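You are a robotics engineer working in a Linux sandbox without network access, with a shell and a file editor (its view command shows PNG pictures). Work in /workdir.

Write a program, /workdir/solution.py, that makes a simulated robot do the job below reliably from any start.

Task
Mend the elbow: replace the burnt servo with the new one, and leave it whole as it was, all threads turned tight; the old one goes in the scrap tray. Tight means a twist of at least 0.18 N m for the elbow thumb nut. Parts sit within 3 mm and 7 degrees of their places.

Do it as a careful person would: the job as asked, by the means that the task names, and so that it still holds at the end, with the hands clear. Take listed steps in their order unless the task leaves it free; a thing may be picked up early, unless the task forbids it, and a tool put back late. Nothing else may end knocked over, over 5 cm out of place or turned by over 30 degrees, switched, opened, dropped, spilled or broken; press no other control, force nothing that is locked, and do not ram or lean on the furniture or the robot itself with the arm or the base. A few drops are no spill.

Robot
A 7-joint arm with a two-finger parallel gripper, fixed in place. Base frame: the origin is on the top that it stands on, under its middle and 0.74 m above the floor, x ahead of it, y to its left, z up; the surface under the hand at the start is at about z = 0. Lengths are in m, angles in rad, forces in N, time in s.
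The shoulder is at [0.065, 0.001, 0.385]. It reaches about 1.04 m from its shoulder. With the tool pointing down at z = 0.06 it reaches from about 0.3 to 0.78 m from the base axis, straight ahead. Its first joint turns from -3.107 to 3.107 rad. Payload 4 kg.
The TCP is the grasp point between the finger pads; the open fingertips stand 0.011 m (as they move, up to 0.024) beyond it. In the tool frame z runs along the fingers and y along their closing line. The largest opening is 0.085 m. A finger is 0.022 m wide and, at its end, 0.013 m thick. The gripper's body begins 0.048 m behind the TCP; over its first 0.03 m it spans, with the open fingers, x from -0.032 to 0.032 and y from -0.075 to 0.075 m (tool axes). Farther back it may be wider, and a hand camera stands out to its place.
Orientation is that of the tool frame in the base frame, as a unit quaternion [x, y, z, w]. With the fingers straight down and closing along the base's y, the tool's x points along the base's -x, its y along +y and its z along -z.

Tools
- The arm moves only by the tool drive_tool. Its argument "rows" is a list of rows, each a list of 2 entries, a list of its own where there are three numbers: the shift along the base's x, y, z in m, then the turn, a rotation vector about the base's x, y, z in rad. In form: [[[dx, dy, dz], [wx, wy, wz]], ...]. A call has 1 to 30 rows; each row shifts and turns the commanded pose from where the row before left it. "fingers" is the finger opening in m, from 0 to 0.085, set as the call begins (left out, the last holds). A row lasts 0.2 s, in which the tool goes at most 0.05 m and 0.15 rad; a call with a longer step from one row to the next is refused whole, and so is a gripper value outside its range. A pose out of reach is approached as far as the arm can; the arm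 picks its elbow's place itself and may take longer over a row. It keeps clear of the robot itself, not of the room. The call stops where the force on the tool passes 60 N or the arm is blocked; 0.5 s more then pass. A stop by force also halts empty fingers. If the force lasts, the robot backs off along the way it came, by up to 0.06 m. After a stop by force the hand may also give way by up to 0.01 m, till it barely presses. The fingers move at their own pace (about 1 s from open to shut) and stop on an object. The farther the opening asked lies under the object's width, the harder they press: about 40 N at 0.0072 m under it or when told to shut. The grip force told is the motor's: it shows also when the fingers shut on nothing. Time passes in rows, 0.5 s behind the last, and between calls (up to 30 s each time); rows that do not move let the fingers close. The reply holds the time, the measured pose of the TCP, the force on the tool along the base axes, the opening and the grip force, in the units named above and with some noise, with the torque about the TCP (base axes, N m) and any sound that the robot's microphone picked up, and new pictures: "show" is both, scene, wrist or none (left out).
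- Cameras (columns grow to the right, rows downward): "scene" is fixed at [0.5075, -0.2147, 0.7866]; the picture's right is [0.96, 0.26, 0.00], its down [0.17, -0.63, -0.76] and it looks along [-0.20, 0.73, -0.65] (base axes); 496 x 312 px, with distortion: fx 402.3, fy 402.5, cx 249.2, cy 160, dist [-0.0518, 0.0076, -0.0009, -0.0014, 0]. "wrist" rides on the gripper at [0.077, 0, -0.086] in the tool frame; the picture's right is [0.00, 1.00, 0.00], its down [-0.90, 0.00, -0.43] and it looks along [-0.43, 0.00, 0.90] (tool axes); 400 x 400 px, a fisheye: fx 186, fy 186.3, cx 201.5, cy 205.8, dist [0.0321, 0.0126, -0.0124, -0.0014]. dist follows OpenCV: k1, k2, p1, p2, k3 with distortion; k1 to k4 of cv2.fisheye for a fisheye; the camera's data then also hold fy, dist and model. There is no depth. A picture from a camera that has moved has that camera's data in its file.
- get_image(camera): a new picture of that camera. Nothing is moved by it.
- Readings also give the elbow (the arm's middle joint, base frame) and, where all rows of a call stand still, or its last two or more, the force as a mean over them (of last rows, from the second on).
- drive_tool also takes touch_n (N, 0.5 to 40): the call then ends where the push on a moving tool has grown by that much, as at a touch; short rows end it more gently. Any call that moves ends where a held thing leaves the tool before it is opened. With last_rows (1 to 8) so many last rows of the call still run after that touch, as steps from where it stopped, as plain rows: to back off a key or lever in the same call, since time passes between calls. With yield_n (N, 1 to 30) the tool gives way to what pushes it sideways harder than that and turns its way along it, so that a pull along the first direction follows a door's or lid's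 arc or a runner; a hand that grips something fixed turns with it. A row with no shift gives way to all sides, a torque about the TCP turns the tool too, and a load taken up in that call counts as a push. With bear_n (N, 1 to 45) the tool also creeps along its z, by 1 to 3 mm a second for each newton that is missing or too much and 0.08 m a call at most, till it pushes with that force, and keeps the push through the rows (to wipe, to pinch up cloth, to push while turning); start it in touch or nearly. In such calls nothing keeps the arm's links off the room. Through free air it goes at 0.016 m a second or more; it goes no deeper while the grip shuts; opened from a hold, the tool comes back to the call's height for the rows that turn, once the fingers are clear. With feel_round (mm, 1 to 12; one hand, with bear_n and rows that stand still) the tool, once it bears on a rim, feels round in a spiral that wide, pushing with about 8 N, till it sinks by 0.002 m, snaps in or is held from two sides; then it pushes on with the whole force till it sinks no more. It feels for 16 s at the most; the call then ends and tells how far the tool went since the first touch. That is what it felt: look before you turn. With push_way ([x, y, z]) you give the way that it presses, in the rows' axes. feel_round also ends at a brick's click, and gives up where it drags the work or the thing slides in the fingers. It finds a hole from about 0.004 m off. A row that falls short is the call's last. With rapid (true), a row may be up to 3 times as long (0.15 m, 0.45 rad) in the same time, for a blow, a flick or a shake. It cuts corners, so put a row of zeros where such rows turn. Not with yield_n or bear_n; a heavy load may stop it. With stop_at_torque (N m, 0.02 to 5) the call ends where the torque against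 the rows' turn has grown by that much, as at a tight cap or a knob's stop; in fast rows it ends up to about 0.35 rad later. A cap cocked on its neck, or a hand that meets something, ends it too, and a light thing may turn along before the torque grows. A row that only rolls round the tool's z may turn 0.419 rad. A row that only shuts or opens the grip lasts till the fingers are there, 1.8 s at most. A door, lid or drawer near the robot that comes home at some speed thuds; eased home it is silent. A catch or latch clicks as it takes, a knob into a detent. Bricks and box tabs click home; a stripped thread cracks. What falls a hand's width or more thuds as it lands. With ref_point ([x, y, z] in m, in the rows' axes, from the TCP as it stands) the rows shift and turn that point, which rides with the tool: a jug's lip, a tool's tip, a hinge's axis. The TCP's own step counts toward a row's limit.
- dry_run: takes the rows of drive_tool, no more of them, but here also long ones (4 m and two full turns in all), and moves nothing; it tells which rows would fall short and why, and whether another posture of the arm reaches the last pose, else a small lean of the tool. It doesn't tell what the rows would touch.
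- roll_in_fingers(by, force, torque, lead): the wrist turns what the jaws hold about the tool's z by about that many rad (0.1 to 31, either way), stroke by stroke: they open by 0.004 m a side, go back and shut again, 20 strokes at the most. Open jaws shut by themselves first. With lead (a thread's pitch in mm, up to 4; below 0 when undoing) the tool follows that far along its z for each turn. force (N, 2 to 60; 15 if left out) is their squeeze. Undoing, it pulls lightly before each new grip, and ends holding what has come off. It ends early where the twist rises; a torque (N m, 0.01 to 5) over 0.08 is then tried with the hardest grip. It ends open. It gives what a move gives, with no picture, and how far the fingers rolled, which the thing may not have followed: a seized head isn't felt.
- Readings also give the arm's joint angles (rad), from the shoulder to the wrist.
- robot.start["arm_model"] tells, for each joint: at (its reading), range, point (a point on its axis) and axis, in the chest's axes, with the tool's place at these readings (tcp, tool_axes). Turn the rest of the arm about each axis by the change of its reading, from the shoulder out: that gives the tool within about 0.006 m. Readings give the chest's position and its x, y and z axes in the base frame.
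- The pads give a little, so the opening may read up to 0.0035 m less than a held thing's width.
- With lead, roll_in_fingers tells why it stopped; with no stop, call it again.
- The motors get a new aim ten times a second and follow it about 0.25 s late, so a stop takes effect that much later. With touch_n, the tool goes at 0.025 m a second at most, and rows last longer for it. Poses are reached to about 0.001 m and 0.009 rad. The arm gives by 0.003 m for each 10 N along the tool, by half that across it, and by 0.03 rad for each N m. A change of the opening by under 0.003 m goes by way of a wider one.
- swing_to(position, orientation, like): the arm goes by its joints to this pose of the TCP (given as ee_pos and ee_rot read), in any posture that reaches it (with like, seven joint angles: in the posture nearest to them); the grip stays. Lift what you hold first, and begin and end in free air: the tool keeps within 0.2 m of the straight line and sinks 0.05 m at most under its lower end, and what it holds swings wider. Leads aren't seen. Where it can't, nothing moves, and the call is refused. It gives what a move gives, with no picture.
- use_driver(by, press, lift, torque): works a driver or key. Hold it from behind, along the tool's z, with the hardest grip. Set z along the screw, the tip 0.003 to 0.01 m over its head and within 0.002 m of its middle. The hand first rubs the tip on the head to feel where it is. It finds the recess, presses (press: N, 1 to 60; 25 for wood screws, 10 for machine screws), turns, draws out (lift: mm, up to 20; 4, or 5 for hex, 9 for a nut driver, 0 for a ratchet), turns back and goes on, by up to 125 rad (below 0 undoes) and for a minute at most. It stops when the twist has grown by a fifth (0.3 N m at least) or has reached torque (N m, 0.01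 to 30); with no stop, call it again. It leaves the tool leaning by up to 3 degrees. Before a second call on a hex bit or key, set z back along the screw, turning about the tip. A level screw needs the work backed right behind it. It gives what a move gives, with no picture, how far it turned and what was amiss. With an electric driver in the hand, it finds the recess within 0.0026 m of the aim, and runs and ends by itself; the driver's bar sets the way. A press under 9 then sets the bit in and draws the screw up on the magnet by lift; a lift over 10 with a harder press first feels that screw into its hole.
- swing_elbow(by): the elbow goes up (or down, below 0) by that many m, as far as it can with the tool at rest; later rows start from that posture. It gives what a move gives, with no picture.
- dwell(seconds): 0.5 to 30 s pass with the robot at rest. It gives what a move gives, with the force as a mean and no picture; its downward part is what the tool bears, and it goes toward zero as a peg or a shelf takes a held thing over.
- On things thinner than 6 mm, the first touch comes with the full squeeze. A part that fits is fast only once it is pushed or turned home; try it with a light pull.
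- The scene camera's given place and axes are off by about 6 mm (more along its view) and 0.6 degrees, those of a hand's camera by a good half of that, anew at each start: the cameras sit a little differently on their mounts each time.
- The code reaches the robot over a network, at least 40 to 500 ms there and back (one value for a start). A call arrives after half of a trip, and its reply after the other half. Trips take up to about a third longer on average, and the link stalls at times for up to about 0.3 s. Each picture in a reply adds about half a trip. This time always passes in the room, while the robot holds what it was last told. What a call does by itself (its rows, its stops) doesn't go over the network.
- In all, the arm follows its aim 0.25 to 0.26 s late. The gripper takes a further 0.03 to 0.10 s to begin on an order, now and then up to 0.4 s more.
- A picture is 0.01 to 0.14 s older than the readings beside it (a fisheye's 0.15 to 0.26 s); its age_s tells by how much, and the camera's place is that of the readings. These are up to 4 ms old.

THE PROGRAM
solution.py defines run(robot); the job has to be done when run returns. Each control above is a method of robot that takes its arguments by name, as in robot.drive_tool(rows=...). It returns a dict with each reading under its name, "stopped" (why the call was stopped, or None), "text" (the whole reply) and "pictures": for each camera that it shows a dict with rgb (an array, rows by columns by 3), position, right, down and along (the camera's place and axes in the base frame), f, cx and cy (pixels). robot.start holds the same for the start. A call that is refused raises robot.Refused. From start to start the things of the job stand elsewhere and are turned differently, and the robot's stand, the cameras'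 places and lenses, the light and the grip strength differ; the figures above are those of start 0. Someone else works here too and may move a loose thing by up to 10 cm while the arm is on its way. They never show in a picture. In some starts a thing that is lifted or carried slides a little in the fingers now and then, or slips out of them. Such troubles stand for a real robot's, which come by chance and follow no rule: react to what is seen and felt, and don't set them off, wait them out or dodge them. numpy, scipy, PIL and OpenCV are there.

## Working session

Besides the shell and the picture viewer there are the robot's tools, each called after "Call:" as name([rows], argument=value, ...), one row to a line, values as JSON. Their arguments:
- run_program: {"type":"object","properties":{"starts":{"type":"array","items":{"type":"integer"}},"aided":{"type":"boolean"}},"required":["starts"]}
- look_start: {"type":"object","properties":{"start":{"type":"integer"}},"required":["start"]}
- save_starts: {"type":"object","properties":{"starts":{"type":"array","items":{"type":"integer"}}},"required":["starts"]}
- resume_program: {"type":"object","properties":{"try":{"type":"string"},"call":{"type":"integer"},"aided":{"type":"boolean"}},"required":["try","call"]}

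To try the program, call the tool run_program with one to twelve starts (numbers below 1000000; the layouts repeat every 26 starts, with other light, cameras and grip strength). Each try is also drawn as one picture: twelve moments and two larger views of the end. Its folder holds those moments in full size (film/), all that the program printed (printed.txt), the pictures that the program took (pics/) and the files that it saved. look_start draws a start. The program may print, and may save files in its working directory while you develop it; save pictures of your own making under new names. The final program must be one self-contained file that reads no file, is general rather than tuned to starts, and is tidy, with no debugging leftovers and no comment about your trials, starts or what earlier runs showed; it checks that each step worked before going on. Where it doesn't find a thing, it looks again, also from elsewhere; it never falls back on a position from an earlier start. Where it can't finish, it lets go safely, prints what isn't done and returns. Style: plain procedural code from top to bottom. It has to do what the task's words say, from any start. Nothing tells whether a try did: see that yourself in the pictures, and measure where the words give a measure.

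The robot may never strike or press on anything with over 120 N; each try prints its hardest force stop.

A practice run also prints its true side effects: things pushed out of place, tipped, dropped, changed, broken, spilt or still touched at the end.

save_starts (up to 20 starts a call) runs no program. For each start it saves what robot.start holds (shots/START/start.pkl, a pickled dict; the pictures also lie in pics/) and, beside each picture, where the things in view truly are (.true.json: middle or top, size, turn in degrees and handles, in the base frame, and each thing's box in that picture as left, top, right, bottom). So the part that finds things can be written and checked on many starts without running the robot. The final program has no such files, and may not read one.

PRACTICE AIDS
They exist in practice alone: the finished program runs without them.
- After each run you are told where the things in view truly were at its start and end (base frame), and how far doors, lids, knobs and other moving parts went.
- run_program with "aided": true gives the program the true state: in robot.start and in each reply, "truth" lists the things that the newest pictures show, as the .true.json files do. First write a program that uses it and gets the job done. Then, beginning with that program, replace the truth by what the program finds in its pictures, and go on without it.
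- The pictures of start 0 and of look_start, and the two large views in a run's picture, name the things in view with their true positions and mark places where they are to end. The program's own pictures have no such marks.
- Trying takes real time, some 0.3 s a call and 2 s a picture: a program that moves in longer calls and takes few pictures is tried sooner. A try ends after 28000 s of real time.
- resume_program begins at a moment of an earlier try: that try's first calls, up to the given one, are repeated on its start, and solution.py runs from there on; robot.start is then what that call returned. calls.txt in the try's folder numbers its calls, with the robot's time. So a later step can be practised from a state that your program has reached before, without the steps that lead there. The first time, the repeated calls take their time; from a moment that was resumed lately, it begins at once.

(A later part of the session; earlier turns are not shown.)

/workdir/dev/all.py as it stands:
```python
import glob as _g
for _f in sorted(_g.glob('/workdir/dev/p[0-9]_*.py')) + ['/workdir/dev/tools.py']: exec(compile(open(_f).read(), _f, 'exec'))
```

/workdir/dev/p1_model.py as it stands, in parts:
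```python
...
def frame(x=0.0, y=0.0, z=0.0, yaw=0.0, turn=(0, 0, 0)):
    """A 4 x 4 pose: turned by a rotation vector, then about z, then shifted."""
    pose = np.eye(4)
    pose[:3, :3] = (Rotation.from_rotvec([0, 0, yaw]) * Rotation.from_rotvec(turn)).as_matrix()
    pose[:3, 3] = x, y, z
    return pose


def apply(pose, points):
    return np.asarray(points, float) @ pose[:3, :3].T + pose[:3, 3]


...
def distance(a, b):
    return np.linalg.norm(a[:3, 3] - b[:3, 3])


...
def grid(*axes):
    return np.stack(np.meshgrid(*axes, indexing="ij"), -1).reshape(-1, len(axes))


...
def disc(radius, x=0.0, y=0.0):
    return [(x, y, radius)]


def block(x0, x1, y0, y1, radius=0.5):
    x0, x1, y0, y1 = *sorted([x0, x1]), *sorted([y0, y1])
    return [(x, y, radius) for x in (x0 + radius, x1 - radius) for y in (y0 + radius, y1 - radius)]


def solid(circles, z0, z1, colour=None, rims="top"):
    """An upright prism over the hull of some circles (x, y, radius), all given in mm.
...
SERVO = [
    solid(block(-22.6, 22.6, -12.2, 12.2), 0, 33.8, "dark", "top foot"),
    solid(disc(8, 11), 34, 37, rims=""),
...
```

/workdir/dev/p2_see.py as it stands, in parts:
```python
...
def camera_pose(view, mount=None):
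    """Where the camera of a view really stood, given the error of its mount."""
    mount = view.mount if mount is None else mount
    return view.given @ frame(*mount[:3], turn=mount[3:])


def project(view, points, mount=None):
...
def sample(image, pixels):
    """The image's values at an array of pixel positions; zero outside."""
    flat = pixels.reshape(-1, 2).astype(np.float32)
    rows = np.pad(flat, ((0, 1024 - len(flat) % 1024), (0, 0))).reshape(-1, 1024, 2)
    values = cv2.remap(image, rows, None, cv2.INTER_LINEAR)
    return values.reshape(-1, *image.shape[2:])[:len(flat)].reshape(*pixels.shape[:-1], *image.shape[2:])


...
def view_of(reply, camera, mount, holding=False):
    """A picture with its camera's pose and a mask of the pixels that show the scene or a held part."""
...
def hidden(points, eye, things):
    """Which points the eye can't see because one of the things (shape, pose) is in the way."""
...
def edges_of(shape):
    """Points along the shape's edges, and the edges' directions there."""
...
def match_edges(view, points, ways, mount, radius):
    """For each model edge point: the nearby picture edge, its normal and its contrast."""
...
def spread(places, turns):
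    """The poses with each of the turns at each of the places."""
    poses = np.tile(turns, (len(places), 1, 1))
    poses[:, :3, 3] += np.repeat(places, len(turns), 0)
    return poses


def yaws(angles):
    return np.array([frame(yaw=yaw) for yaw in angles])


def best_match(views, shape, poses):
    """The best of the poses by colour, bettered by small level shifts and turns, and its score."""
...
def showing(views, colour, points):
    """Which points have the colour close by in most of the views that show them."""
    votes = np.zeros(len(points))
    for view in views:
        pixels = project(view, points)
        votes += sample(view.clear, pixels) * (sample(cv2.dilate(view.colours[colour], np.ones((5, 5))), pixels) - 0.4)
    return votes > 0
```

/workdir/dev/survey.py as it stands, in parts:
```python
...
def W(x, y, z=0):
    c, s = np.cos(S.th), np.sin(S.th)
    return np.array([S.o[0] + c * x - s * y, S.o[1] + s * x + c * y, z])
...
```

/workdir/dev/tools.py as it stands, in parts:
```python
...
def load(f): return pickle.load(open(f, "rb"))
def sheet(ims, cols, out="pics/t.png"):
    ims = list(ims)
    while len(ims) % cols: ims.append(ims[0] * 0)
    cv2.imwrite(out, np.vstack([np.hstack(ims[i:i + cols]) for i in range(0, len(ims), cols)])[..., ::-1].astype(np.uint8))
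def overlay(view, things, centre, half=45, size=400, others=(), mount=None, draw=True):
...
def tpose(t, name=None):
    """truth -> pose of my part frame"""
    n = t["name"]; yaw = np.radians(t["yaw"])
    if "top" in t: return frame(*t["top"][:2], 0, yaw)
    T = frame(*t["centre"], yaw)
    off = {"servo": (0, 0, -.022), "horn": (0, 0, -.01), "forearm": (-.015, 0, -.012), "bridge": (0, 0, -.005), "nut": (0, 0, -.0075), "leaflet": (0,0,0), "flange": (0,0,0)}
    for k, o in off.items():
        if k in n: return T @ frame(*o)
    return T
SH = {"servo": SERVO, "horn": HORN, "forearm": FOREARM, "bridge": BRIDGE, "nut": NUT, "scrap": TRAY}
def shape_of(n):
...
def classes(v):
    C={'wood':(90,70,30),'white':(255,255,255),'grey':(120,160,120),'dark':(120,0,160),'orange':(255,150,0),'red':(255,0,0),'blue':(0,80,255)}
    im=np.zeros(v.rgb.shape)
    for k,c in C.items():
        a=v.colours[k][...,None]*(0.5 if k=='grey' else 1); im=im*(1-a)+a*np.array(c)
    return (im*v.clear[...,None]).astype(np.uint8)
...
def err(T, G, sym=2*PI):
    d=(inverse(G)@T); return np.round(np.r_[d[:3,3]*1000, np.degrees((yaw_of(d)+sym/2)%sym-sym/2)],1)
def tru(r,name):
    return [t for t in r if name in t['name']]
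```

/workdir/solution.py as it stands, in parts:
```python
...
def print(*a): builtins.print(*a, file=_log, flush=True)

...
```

```bash
cd /workdir && cat > /tmp/a.py <<'E'
exec(open('dev/all.py').read())
M=load('dev/mounts.pkl')
NM={'new':('new servo',SERVO,2*PI,12),'horn':('horn',HORN,PI,12),'forearm':('forearm',FOREARM,2*PI,36),'bridge':('bridge',BRIDGE,PI,36),'nut':('nut',NUT,0.001,1)}
for d in M:
    m,E=M[d]
    for f in sorted(glob.glob(d+'/*.pkl')):
        tag=os.path.basename(f)[4:-4].split('_')
        if tag[0] in ('far','near','put') and tag[1] in NM:
            n,S,sym,ny=NM[tag[1]]
            r=load(f); v=view_of(r,'wrist',m)
            c=[tpose(t) for t in tru(r['truth'],n) if t['centre'][2]<.03]
            if not c: print(f,'none'); continue
            g=min(c,key=lambda g:distance(g,v.tool))
            t0=time.time()
            G=grid(np.arange(-.14,.14,.005),np.arange(-.14,.14,.005),[0])+g[:3,3]*[1,1,0]+np.random.rand(3)*[.005,.005,0]
            P=G[showing([v],S[0].colour,G+[0,0,S[0].z1/2])]
            T,sc=best_match([v],S,spread(P,yaws(np.arange(ny)*2*PI/ny+.1)))
            g=min(c,key=lambda g:distance(g,T))
            res=[fit([v],S,T@frame(yaw=y),[.004,.004,0,0,0,.1]) for y in (np.arange(6)*PI/6 if S is HORN else [0])]
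            T2,sh,_=max(res,key=lambda x:x[1])
            print(d[9:],'_'.join(tag),len(P),'%.1f %.2f'%(time.time()-t0,sc),err(T,g,sym)[[0,1,3]],'%.2f'%sh,err(T2,g,sym)[[0,1,3]])
E
python3 /tmp/a.py | awk '{printf "%-85s%s", $0, (NR%2?" | ":"\n")}'
```

```text
start0 put_nut 51 0.0 0.88 [ 1.1  1.3 -0. ] 0.77 [-0.2 -0.7 -0. ]                     | start0 put_nut 118 0.0 0.87 [-2.2 -1.  -0. ] 0.89 [-0.4 -0.7 -0. ]                   
start0 put_bridge 772 0.2 1.00 [ 0.5 -0.2 -1.6] 0.85 [-0.3 -0.4 -0.7]                 | start0 put_forearm 284 0.1 1.00 [-0.8 -0.5 -1.6] 0.91 [ 0.8  0.1 -0.2]               
start0 put_horn 97 0.1 0.93 [ 1.7  0.2 15.1] 0.80 [ 0.9 -0.2 -4.7]                    | start0 far_new 912 0.1 0.94 [-1.8 -0.5  9.9] 0.58 [-1.2 -0.6  3.6]                   
start0 near_new 736 0.1 0.88 [-2.2  1.8 -8.7] 0.59 [-1.8  1.4 -3.1]                   | start14 put_nut 230 0.0 0.92 [1.6 1.2 0. ] 0.66 [-1.   0.4  0. ]                     
start15 put_nut 333 0.0 0.93 [ 1.4 -0.6 -0. ] 0.78 [-0.8  0.2 -0. ]                   | start15 put_nut 326 0.0 0.91 [ 0.7 -1.9  0. ] 0.79 [-0.5  0.3  0. ]                  
start15 put_bridge 562 0.1 1.00 [-0.3 -1.5  0.3] 0.82 [-0.9  0.4  0.1]                | start15 put_forearm 301 0.1 1.00 [-1.7 -1.1  0.3] 0.92 [ 0.5 -0.3  0.1]              
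start15 put_horn 77 0.1 0.93 [-0.8  0.5  5.7] 0.88 [ 0.1 -1.1  0.8]                   | start15 far_new 108 0.0 0.96 [-1.4 -0.3  2.3] 0.87 [ 0.1 -0.7  1.7]                  
start15 near_new 287 0.1 1.00 [ 1.1 -1.3 -1.6] 1.00 [ 0.6 -1.2  0. ]                  | start15 far_new 346 0.1 0.99 [-0.4 -1.3  0.7] 0.81 [ 0.3 -0.9  0.9]                  
start15 near_new 425 0.1 0.93 [-1.  -1.3 -1.6] 0.79 [ 0.4 -0.8  0. ]                  | start15 far_horn 124 0.1 0.91 [  0.7  -0.1 -17.4] 0.85 [ 0.3 -0.6  4.2]              
start15 near_horn 98 0.1 0.92 [ 1.3 -0.5 10.3] 0.85 [ 0.5 -0.9  3.1]                  | start15 far_forearm 320 0.1 1.00 [0.1 0.9 0.3] 0.95 [ 0.5 -0.3  0.1]                 
start15 near_forearm 287 0.1 1.00 [-1.5  0.1  0.3] 0.93 [ 0.4 -0.4  0.1]              | start15 far_bridge 783 0.2 1.00 [-1.3  0.1  0.3] 0.79 [-1.   0.8  0.2]               
start15 near_bridge 629 0.2 1.00 [-1.1  1.1  0.3] 0.83 [-0.9  0.5  0.1]               | start2 put_nut 264 0.0 0.97 [ 1.1 -1.3 -0. ] 0.78 [ 0.3 -0.2 -0. ]                   
start2 put_nut 107 0.0 0.99 [ 0.7 -1.8  0. ] 0.79 [-0.7 -0.5  0. ]                    | start2 put_bridge 846 0.2 1.00 [-0.5  0.3 -2. ] 0.89 [ 0.  -0.5 -0.8]                
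start2 put_forearm 286 0.1 1.00 [-0.8 -0.  -2. ] 0.92 [ 0.7  0.4 -0.7]                | start5 put_nut 335 0.0 0.93 [ 1.1 -0.1 -0. ] 0.76 [ 0.4  0.9 -0. ]                   
start5 put_nut 119 0.0 0.83 [1.3 0.4 0. ] 0.77 [0.4 0.8 0. ]                          | start5 put_bridge 813 0.2 1.00 [-0.7  0.   0.7] 0.75 [-0.4  1.6  0.4]                
start5 put_forearm 298 0.2 1.00 [-2.4  2.3  0.7] 0.89 [-0.7  0.3  0.6]                | start5 put_horn 429 0.1 0.93 [-0.8  0.9 15.1] 0.78 [-0.4 -0.7  4.8]                  
start5 far_new 335 0.1 0.64 [-27.9 -89.2 142.7] 0.28 [-27.9 -86.9 142.9]              | start5 near_new 369 0.1 0.92 [-2.   0.6 -2.7] 0.78 [-0.4  0.4  0.4]                  
start5 far_horn 425 0.2 0.92 [ -0.3   0.3 -14.9] 0.75 [-0.4 -0.5  8.3]                | start5 near_horn 421 0.1 0.91 [-1.2  0.3 47.4] 0.71 [ 0.  -0.5 -3.6]                 
start5 far_forearm 336 0.1 1.00 [-0.4  0.4  0.7] 0.95 [-0.7 -0.   0.6]                | start5 near_forearm 287 0.1 0.99 [-4.1  1.1  0.7] 0.88 [-0.7 -0.2  0.6]              
start5 far_bridge 905 0.2 1.00 [-1.1 -0.1  0.7] 0.85 [-0.4  1.6  0.5]                 | start5 near_bridge 791 0.2 1.00 [-2.2 -0.5  0.7] 0.80 [-0.8  1.5  0.5]               
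start5 far_nut 184 0.0 0.95 [ 0.9  0.1 -0. ] 0.71 [ 1.1  1.1 -0. ]                    | start5 near_nut 185 0.0 0.90 [ 1. -0. -0.] 0.70 [ 0.2  0.9 -0. ]                     
start5 far_nut 61 0.0 0.91 [ 0.4 -0.1  0. ] 0.63 [0.2 0.6 0. ]                        | start5 near_nut 77 0.0 0.84 [ 1.2 -1.7  0. ] 0.74 [0.1 0.6 0. ]                      
start11 far_new 421 0.1 0.97 [-1.2  0.2  1.1] 0.77 [-1.3  1.1 -0.2]                   | start11 near_new 483 0.1 0.93 [-0.8  0.4  1.1] 0.87 [-0.7  0.9 -1.7]                 
start11 put_new 460 0.1 0.94 [-0.2  2.3 -1.1] 0.91 [ 0.   0.6 -0.2]                   | start11 far_new 426 0.1 0.95 [-0.2  2.9 -1.1] 0.73 [-0.2  1.2 -1.8]                  
start11 near_new 455 0.1 0.95 [-0.7  1.6  3.4] 0.75 [-0.2  0.8 -0. ]                  | start11 put_new 451 0.1 0.94 [-1.   0.2 -1.1] 0.75 [-0.4  0.3 -0.9]                  
start13 far_new 99 0.0 0.95 [ 0.2 -0.5 -2.4] 0.78 [-0.8 -0.9  0.9]                    | start13 near_new 118 0.0 0.83 [-0.5 -1.8 13.9] 0.79 [-0.7  0.   0.5]                 
start13 put_new 113 0.0 0.94 [-0.9 -0.8 -2.4] 0.77 [-0.6 -0.6 -0.2]                   | start13 far_new 114 0.0 0.96 [-0.2  0.4 -2.4] 0.76 [-1.1 -0.4  0.6]                  
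start13 near_new 119 0.1 0.93 [-0.5 -0.6 -2.4] 0.74 [-0.7  0.1 -0.6]                  | start13 put_new 120 0.1 0.93 [-1.2  0.7 -4.7] 0.88 [-0.3 -0.3 -0.8]                  
start16 far_new 381 0.1 0.99 [-0.4  1.7 -0.3] 0.79 [-0.2  1.4  0.3]                   | start16 near_new 413 0.1 0.94 [ 1.2  1.9 -0.3] 0.89 [-0.2  1.1 -0.1]                 
start16 put_new 398 0.1 0.94 [-1.9  1.4 -0.3] 0.95 [-0.2  0.1  0.5]                   | start16 far_new 374 0.1 0.98 [-1.2  2.2 -2.6] 0.84 [-0.6  1.1 -0.7]                  
start16 near_new 207 0.1 0.97 [-1.5 -0.6  0.7] 1.00 [-0.3  1.3  0.6]                  | start16 far_new 178 0.1 0.97 [-0.2  0.8  0.7] 0.72 [-0.   0.9  0.7]                  
start16 near_new 234 0.1 0.95 [-1.8  1.8  0.7] 0.78 [-0.1  1.2  0.2]                  | start16 put_new 233 0.1 0.94 [0.2 1.7 0.7] 0.87 [-0.3  1.1  0.2]                     
start18 far_new 97 0.0 0.96 [-1.7 -0.9  5.9] 0.82 [-1.4  0.2  0.7]                    | start18 near_new 85 0.0 0.59 [-1.  -0.7  7.9] 0.80 [-1.7 -0.  -0.1]                  
start18 far_new 114 0.0 0.93 [-0.3 -0.4  7.9] 0.92 [-1.5  0.5 -0.7]                   | start18 near_new 128 0.0 0.86 [-1.4  0.6 -8.4] 0.78 [-0.7 -0.8 -0.2]                 
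start18 put_new 128 0.0 0.90 [-1.3  1.3 -8.4] 0.84 [-1.2 -0.3 -0.2]                   | start18 far_new 107 0.0 0.95 [-1.1  1.7 -8.4] 0.87 [-1.5  0.3 -1.5]                  
start18 near_new 131 0.1 0.89 [-1.1  1.3 -8.4] 0.78 [-1.2 -0.5  0.2]                  | start18 put_new 128 0.0 0.90 [-1.9  0.4 -8.4] 0.78 [-0.9 -0.3 -0.4]                  
start21 far_new 165 0.1 0.97 [ 0.9 -1.4  4.6] 0.61 [ 0.3 -0.7  0.2]                   | start21 near_new 447 0.1 0.69 [ 4.  -6.2 34.6] 0.35 [ 2.  -5.9 31.6]                 
start21 put_new 464 0.1 0.93 [ 0.2 -0.4  2.3] 0.71 [ 0.6 -1.1  0.6]                   | start21 far_new 163 0.1 0.96 [-0.5 -2.3  0. ] 0.54 [ 0.4 -1.8  0. ]                  
start21 near_new 434 0.1 0.91 [1.2 0.  0. ] 0.78 [ 0.4 -1.3 -0.3]                     | start21 put_new 434 0.1 0.92 [ 0.   0.6 -2.3] 0.80 [ 1.  -1.2 -0.3]                  
start24 far_new 277 0.1 0.96 [-0.4 -2.4 -1.4] 0.72 [ 0.5 -1.6  0.6]                   | start24 near_new 186 0.1 0.92 [-0.8 -1.5 -3.7] 0.73 [-0.  -2.  -0.4]                 
start24 put_new 197 0.1 0.93 [-1.3 -1.2 -3.7] 0.76 [-0.2 -1.6 -0.5]                   | start24 far_new 283 0.1 0.97 [ 0.3 -0.4 -1.4] 0.75 [ 0.  -1.7 -0.7]                  
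start24 near_new 274 0.1 0.94 [-0.9 -0.2 -1.4] 0.64 [-0.5 -0.9  0.2]                  | start24 put_new 274 0.1 0.91 [ 0.8  0.8 -3.7] 0.70 [ 0.2 -0.7  0.7]                  
start26 far_new 688 0.1 0.92 [-1.6  1.9 -6.4] 0.75 [-0.6  0.4 -1.2]                   | start26 near_new 1224 0.2 0.95 [ 0.5  1.1 -6.4] 0.91 [ 0.3  1.1 -0.8]                
start26 put_new 1167 0.2 0.88 [ 0.9 -0.5  9.9] 0.84 [ 0.6  0.7 -0.5]                  | start26 far_new 696 0.1 0.89 [-1.8  1.  -6.4] 0.75 [-0.3  0.5 -1.2]                  
start26 near_new 1252 0.2 0.94 [ 1.1  0.8 -6.4] 0.86 [ 0.6  0.9 -1.2]                 | start26 put_new 1186 0.2 0.95 [-0.   0.7 -6.4] 0.77 [ 0.3  1.1 -0.8]                 
start8 far_new 523 0.1 0.96 [-1.   1.4  0.4] 0.87 [-1.1  1.3 -0.4]                    | start8 near_new 609 0.1 0.94 [-1.5  1.1 -1.9] 0.81 [-0.9  1.3 -0.5]                  
start8 put_new 603 0.1 0.94 [-2.2  0.8 -4.1] 0.72 [-1.1  0.8 -0.8]                    | start8 far_new 478 0.1 0.92 [-1.9  1.  -1.9] 0.91 [-0.9  0.1 -0.5]                   
start8 near_new 595 0.1 0.93 [-1.6  0.8 -4.1] 0.77 [-0.8  0.5 -1.4]                   | start8 put_new 594 0.1 0.94 [-1.6  0.7 -4.1] 0.77 [-0.7  0.5 -0.3]                   
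```

```bash
cd /workdir && cat > /tmp/a.py <<'E'
exec(open('dev/all.py').read())
M=load('dev/mounts.pkl'); ims=[]
for f,n,S in [('012_start5/036_far_new','new',SERVO),('013_start21/008_near_new','new',SERVO),('013_start18/008_near_new','new',SERVO),('012_start0/03*_near_new','new',SERVO),('012_start5/044_near_horn','horn',HORN),('012_start5/047_held_horn_above','horn',HORN),('012_start5/025_top_horn','horn',HORN),('012_start5/068_held_nut_above','nut',NUT),('012_start5/040_held_new_above','new',SERVO),('012_start5/065_near_nut','nut',NUT)]:
    f=glob.glob('runs/'+f+'.pkl')[0]; m,E=M[os.path.dirname(f)]
    r=load(f); v=view_of(r,'wrist',m,'held' in f); T=min([tpose(t) for t in tru(r['truth'],n)],key=lambda g:distance(g,v.tool))
    h=45 if S is SERVO and 'held' in f else 32
    a=overlay(v,[(S,T)],T[:3,3]+[0,0,.012],half=h,size=380,draw=False)
    v.lens=dict(v.lens); v.lens['rgb']=classes(v); b=overlay(v,[(S,T)],T[:3,3]+[0,0,.012],half=h,size=380)
    ims.append(np.vstack([a,b]))
sheet(ims,5)
E
python3 /tmp/a.py
```

```text
(no output)
```

View /workdir/pics/t.png

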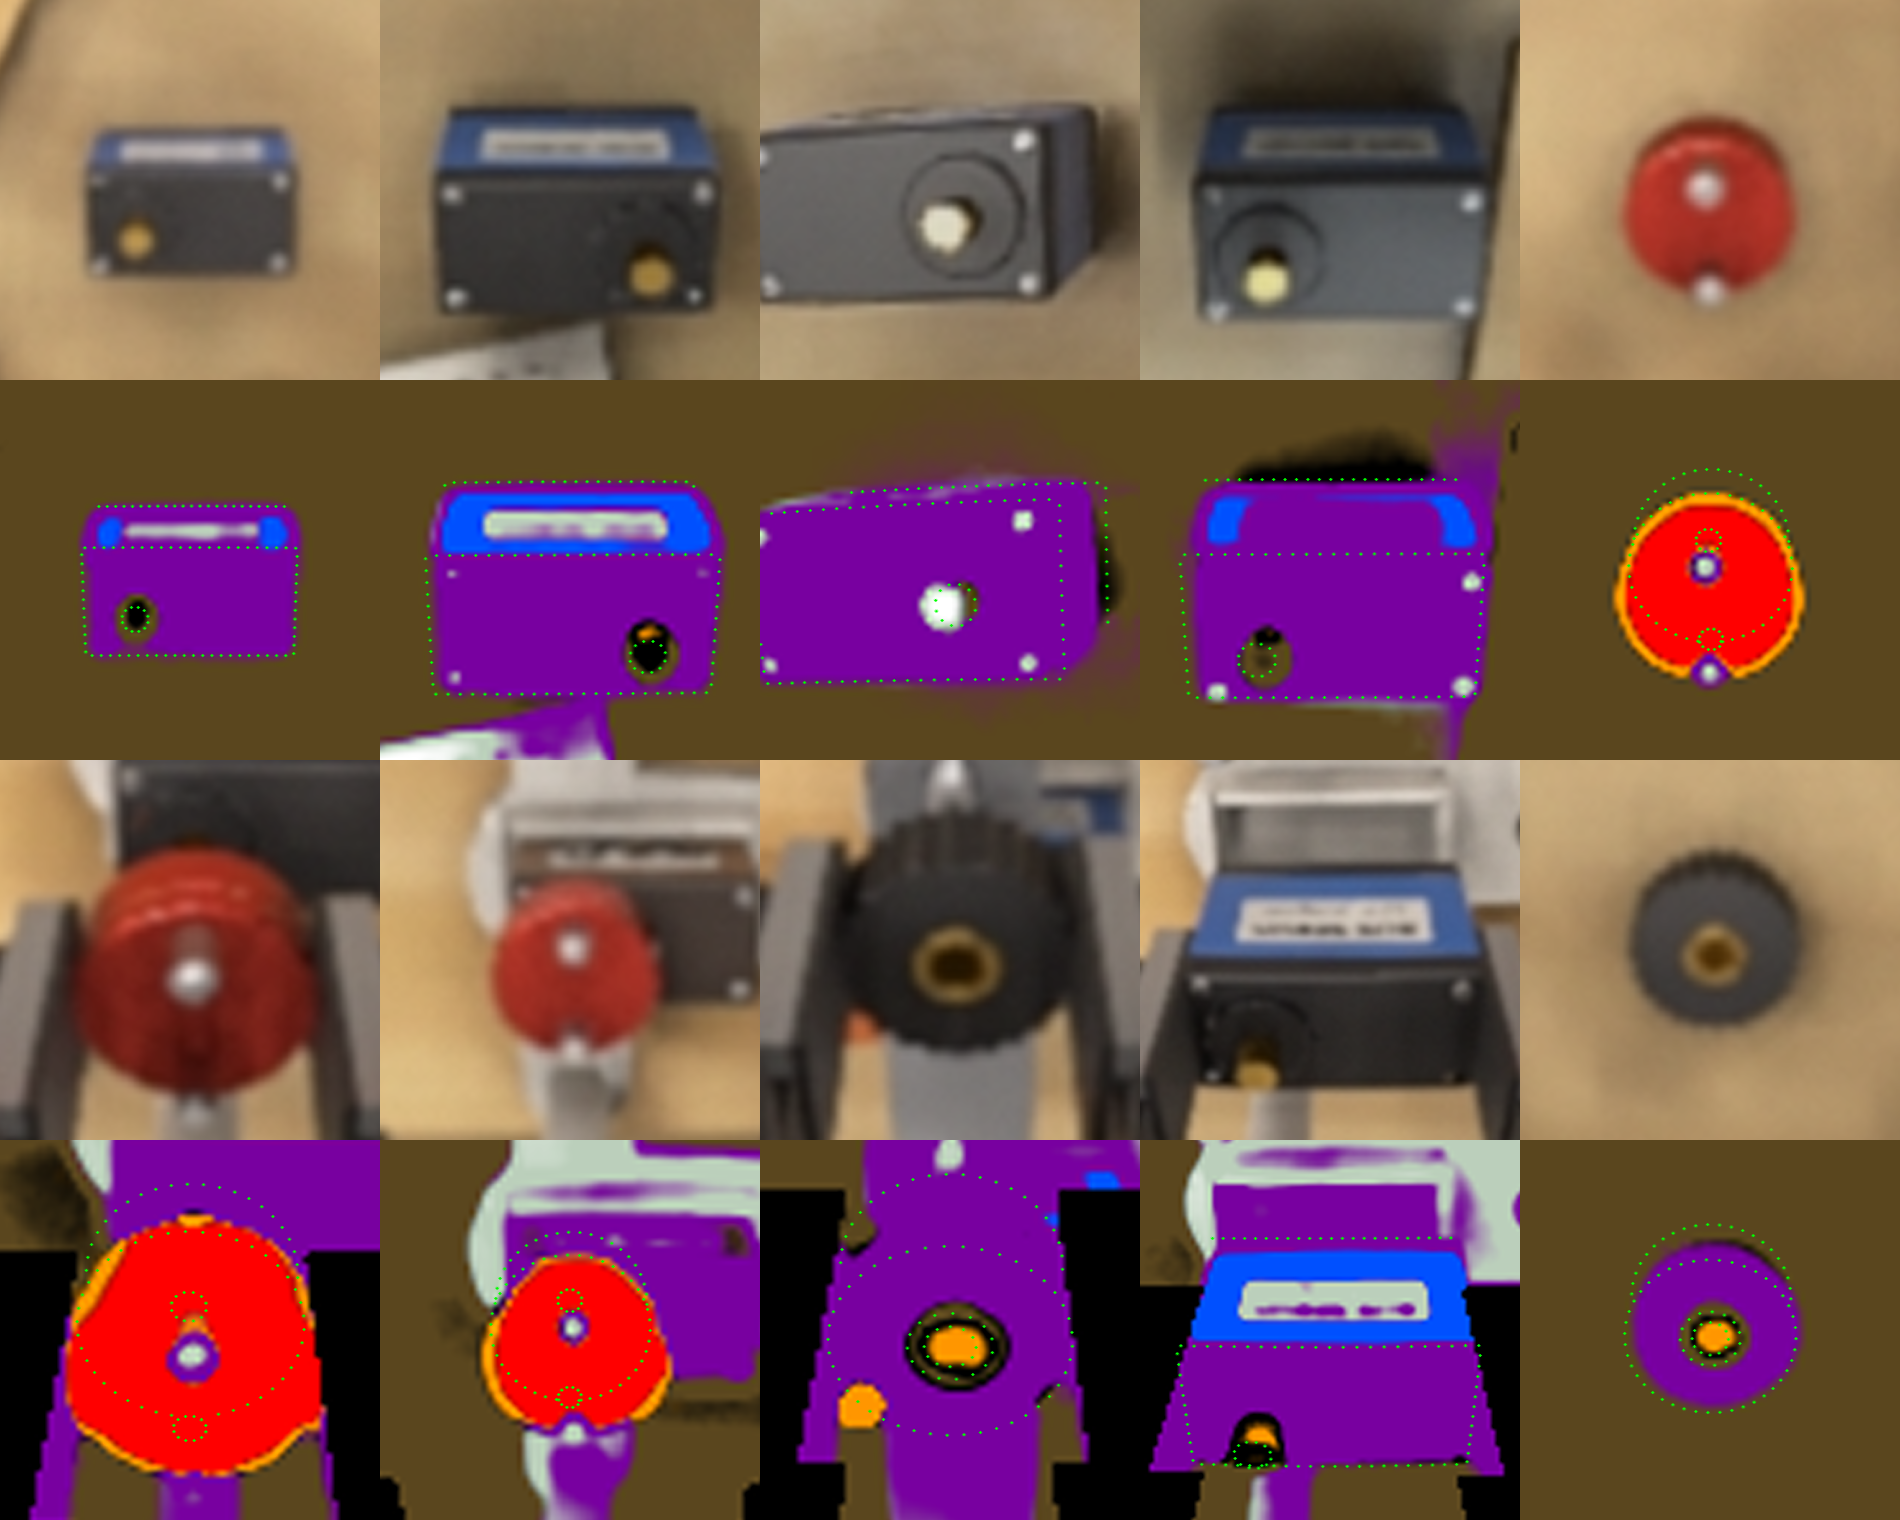

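```bash
cd /workdir && python3 - <<'E'
s=open('/workdir/dev/tools.py').read()
s=s.replace('''off = {"servo": (0, 0, -.022), "horn": (0, 0, -.01),''','''off = {"horn": (0, 0, -.01), "servo": (0, 0, -.022),''').replace('SH = {"servo": SERVO, "horn": HORN,','SH = {"horn": HORN, "servo": SERVO,')
open('/workdir/dev/tools.py','w').write(s)
E
cat > dev/dims2.py <<'E'
exec(open('dev/all.py').read())
M=load('dev/mounts.pkl')
def servo(d): return [solid(block(-d.l,d.l,-d.w,d.w,1),d.z0,d.top,'dark','top foot'),solid(block(-d.l+.01,d.l-.01,-d.w+.01,d.w-.01,1),d.b0,d.b1,None,'top foot'),solid(disc(8,11),d.top,37,rims=''),solid(disc(d.sr,d.sx),37,d.sz)]+[solid(disc(d.cr,a*d.cx,b*d.cy),d.top+.5,d.top+.5) for a in SIDES for b in SIDES]
def horn(d): return [solid(disc(d.r),d.z0,d.top,'red','top foot')]+[solid(disc(d.pr,0,d.py*s),12,d.pz) for s in SIDES]
def nut(d): return [solid(disc(d.r),d.z0,d.top,'dark','top foot'),solid(disc(d.b),d.bz,d.bz),solid(disc(d.h),d.bz,d.bz)]
def bridge(d): return [solid([(0,-d.y,d.r),(0,d.y,d.r)],d.z0,d.top,'grey','top foot'),solid(disc(d.c),d.top,d.top)]+[solid(disc(d.h,0,d.hy*s),d.top,d.top) for s in SIDES]
def forearm(d): return [solid([(-50,0,d.w),(d.x,0,d.w)],d.z0,d.top,'orange','top foot'),solid(disc(d.r,-50),d.z0,d.top,'orange','top foot'),solid([(d.s0,0,d.sr),(d.s1,0,d.sr)],d.top,d.top),solid(disc(d.hr,d.hx),d.top,d.top),solid(disc(d.pr,-50),12,d.pz)]+[solid(disc(d.qr,-50,d.qy*s),d.top,d.top) for s in SIDES]
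J={'new':(servo,'new servo',dict(l=22.5,w=12,z0=0.5,top=36,b0=3,b1=33,sr=2.8,sx=11,sz=44,cr=1.3,cx=19.5,cy=9)),
   'horn':(horn,'horn',dict(r=14,z0=0.5,top=12,pr=2,py=9,pz=19)),'nut':(nut,'nut',dict(r=13.7,z0=1,top=15,b=4.8,h=2.9,bz=15.01)),
   'bridge':(bridge,'bridge',dict(y=50,r=13,z0=0.5,top=10,c=5.9,h=4.1,hy=50)),
   'forearm':(forearm,'forearm',dict(w=13,x=85,z0=.5,top=12,r=18,s0=-9.8,s1=40,sr=3.5,hr=3.6,hx=85.2,pr=4,pz=24,qr=2.7,qy=9.2))}
ims=[]
for key,(build,name,D0) in J.items():
    keys=list(D0); X0=np.array([D0[k] for k in keys],float); X=X0.copy(); Vs=[]
    for d in M:
        for f in sorted(glob.glob(d+f'/*_{key}*.pkl')):
            if not any(k in f for k in ('near','put','_up','_low','_above')): continue
            r=load(f); v=view_of(r,'wrist',M[d][0],'held' in f); c=[t for t in tru(r['truth'],name) if t['tilt']<2]
            if not c: continue
            T=min([tpose(t) for t in c],key=lambda g:distance(g,v.tool))
            if distance(T,v.tool)<.15: Vs.append([v,T,np.zeros(6),'held' in f])
    Vs=Vs[::1+len(Vs)//45]
    B=lambda X: build(SimpleNamespace(**dict(zip(keys,X))))
    for radius in (3,2,2,1.5,1.5,1.5):
        S=B(X); P,W=edges_of(S); dP=[]
        for e in np.eye(len(X)):
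            Q=edges_of(B(X+1e-4*e))[0]; dP.append((Q-P)/1e-4 if Q.shape==P.shape else P*0)
        H=0.05*np.eye(len(X)); g=0.05*(X-X0); E=[]
        for V in Vs:
            v,T,_,held=V
            T2,sh,_=fit([v],S,T,[.0006,.0006,.0003 if held else 0,.005*held,.005*held,.02],radii=(3,2,radius)); V[2]=T2
            Wd=apply(T2,P); seen=(sample(v.clear,project(v,Wd))>.99)&~hidden(Wd,camera_pose(v)[:3,3],[(S,T2)])
            t,a,c=match_edges(v,Wd[seen],W[seen]@T2[:3,:3].T,None,radius)
            res=lambda P,T=T2: np.sum((project(v,apply(T,P[seen]))-t)*a,1)
            e=res(P); Jd=np.array([(res(P+1e-3*d)-e)/1e-3 for d in dP]).T
            Jp=np.array([(res(P,T2@frame(*(1e-3*d[:3]),turn=1e-3*d[3:]))-e)/1e-3 for d in np.diag([.001,.001,.0005*held,.005*held,.005*held,.02])]).T
            w=np.minimum(c/25,1)**2/(1+(e/(.25*radius))**2); E+=list(abs(e))
            A=np.linalg.inv(Jp.T*w@Jp+np.eye(6)); C=Jd.T*w@Jp
            H+=Jd.T*w@Jd-C@A@C.T; g+=Jd.T*w@e
        X=X-np.linalg.solve(H,g)+1e-3*np.random.rand(len(X))
    print(key,len(Vs),'%.2f'%np.median(E),{k:round(float(x),1) for k,x in zip(keys,X)})
    for held in (0,1):
        V=[V for V in Vs if V[3]==held][-1]; ims.append(overlay(V[0],[(B(X),V[2])],V[2][:3,3]+[0,0,.012],half={'bridge':90,'forearm':110,'new':45}.get(key,32),size=380))
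sheet(ims[::2]+ims[1::2],5)
E
python3 dev/dims2.py
```

```text
new 30 0.28 {'l': 22.6, 'w': 12.3, 'z0': -1.6, 'top': 32.2, 'b0': -1.6, 'b1': 28.3, 'sr': 2.9, 'sx': 11.1, 'sz': 42.0, 'cr': 1.3, 'cx': 19.7, 'cy': 9.6}
horn 16 0.29 {'r': 13.6, 'z0': 4.0, 'top': 14.3, 'pr': 2.1, 'py': 8.9, 'pz': 21.8}
nut 34 0.30 {'r': 13.5, 'z0': 6.1, 'top': 16.4, 'b': 5.0, 'h': 2.7, 'bz': 16.8}
bridge 14 0.23 {'y': 50.4, 'r': 13.0, 'z0': -2.8, 'top': 8.9, 'c': 5.4, 'h': 3.4, 'hy': 50.7}
forearm 16 0.21 {'w': 13.0, 'x': 85.4, 'z0': 0.8, 'top': 11.8, 'r': 17.8, 's0': -10.2, 's1': 40.6, 'sr': 3.2, 'hr': 3.9, 'hx': 85.8, 'pr': 4.8, 'pz': 22.7, 'qr': 2.6, 'qy': 9.2}
```

View /workdir/pics/t.png

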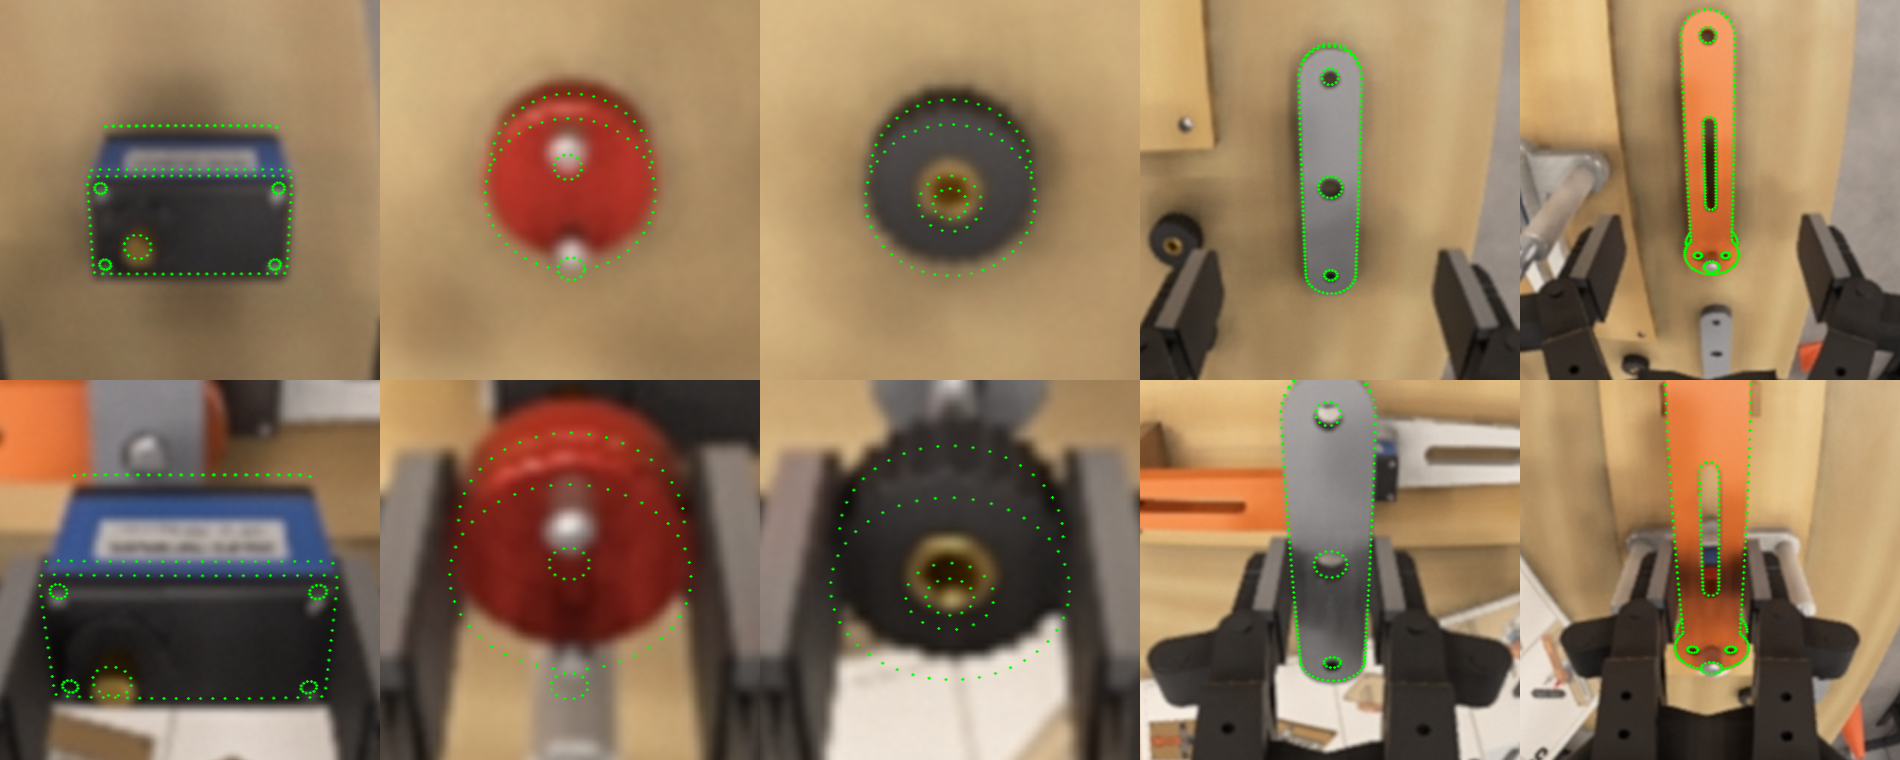

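```bash
cd /workdir && python3 - <<'E'
s=open('dev/dims2.py').read()
s=s.replace("H=0.05*np.eye(len(X)); g=0.05*(X-X0)","L=np.array([1e4 if k==('sz' if key=='new' else 'top') else 1. for k in keys]); H=np.diag(L); g=L*(X-X0)").replace("(3,2,2,1.5,1.5,1.5)","(3,2,2,1.5,1.5,1.5,1.5,1.5,1.5,1.5)").replace("[.0006,.0006,.0003 if","[.001,.001,.0003 if").replace("top=36,b0=3,b1=33","top=35,b0=4,b1=31")
open('dev/dims2.py','w').write(s)
E
python3 dev/dims2.py
```

```text
new 30 0.28 {'l': 22.3, 'w': 12.2, 'z0': 1.5, 'top': 34.3, 'b0': 1.5, 'b1': 30.7, 'sr': 2.8, 'sx': 10.9, 'sz': 44.0, 'cr': 1.3, 'cx': 19.3, 'cy': 9.4}
horn 16 0.23 {'r': 13.8, 'z0': 1.2, 'top': 12.0, 'pr': 2.2, 'py': 9.0, 'pz': 19.6}
nut 34 0.23 {'r': 13.5, 'z0': 3.8, 'top': 15.0, 'b': 5.0, 'h': 2.7, 'bz': 15.2}
bridge 14 0.22 {'y': 50.0, 'r': 12.9, 'z0': -0.1, 'top': 10.0, 'c': 5.4, 'h': 3.4, 'hy': 50.2}
forearm 16 0.21 {'w': 13.0, 'x': 85.1, 'z0': 0.8, 'top': 12.0, 'r': 17.8, 's0': -10.3, 's1': 40.4, 'sr': 3.2, 'hr': 4.0, 'hx': 85.5, 'pr': 4.8, 'pz': 22.9, 'qr': 2.5, 'qy': 9.2}
```

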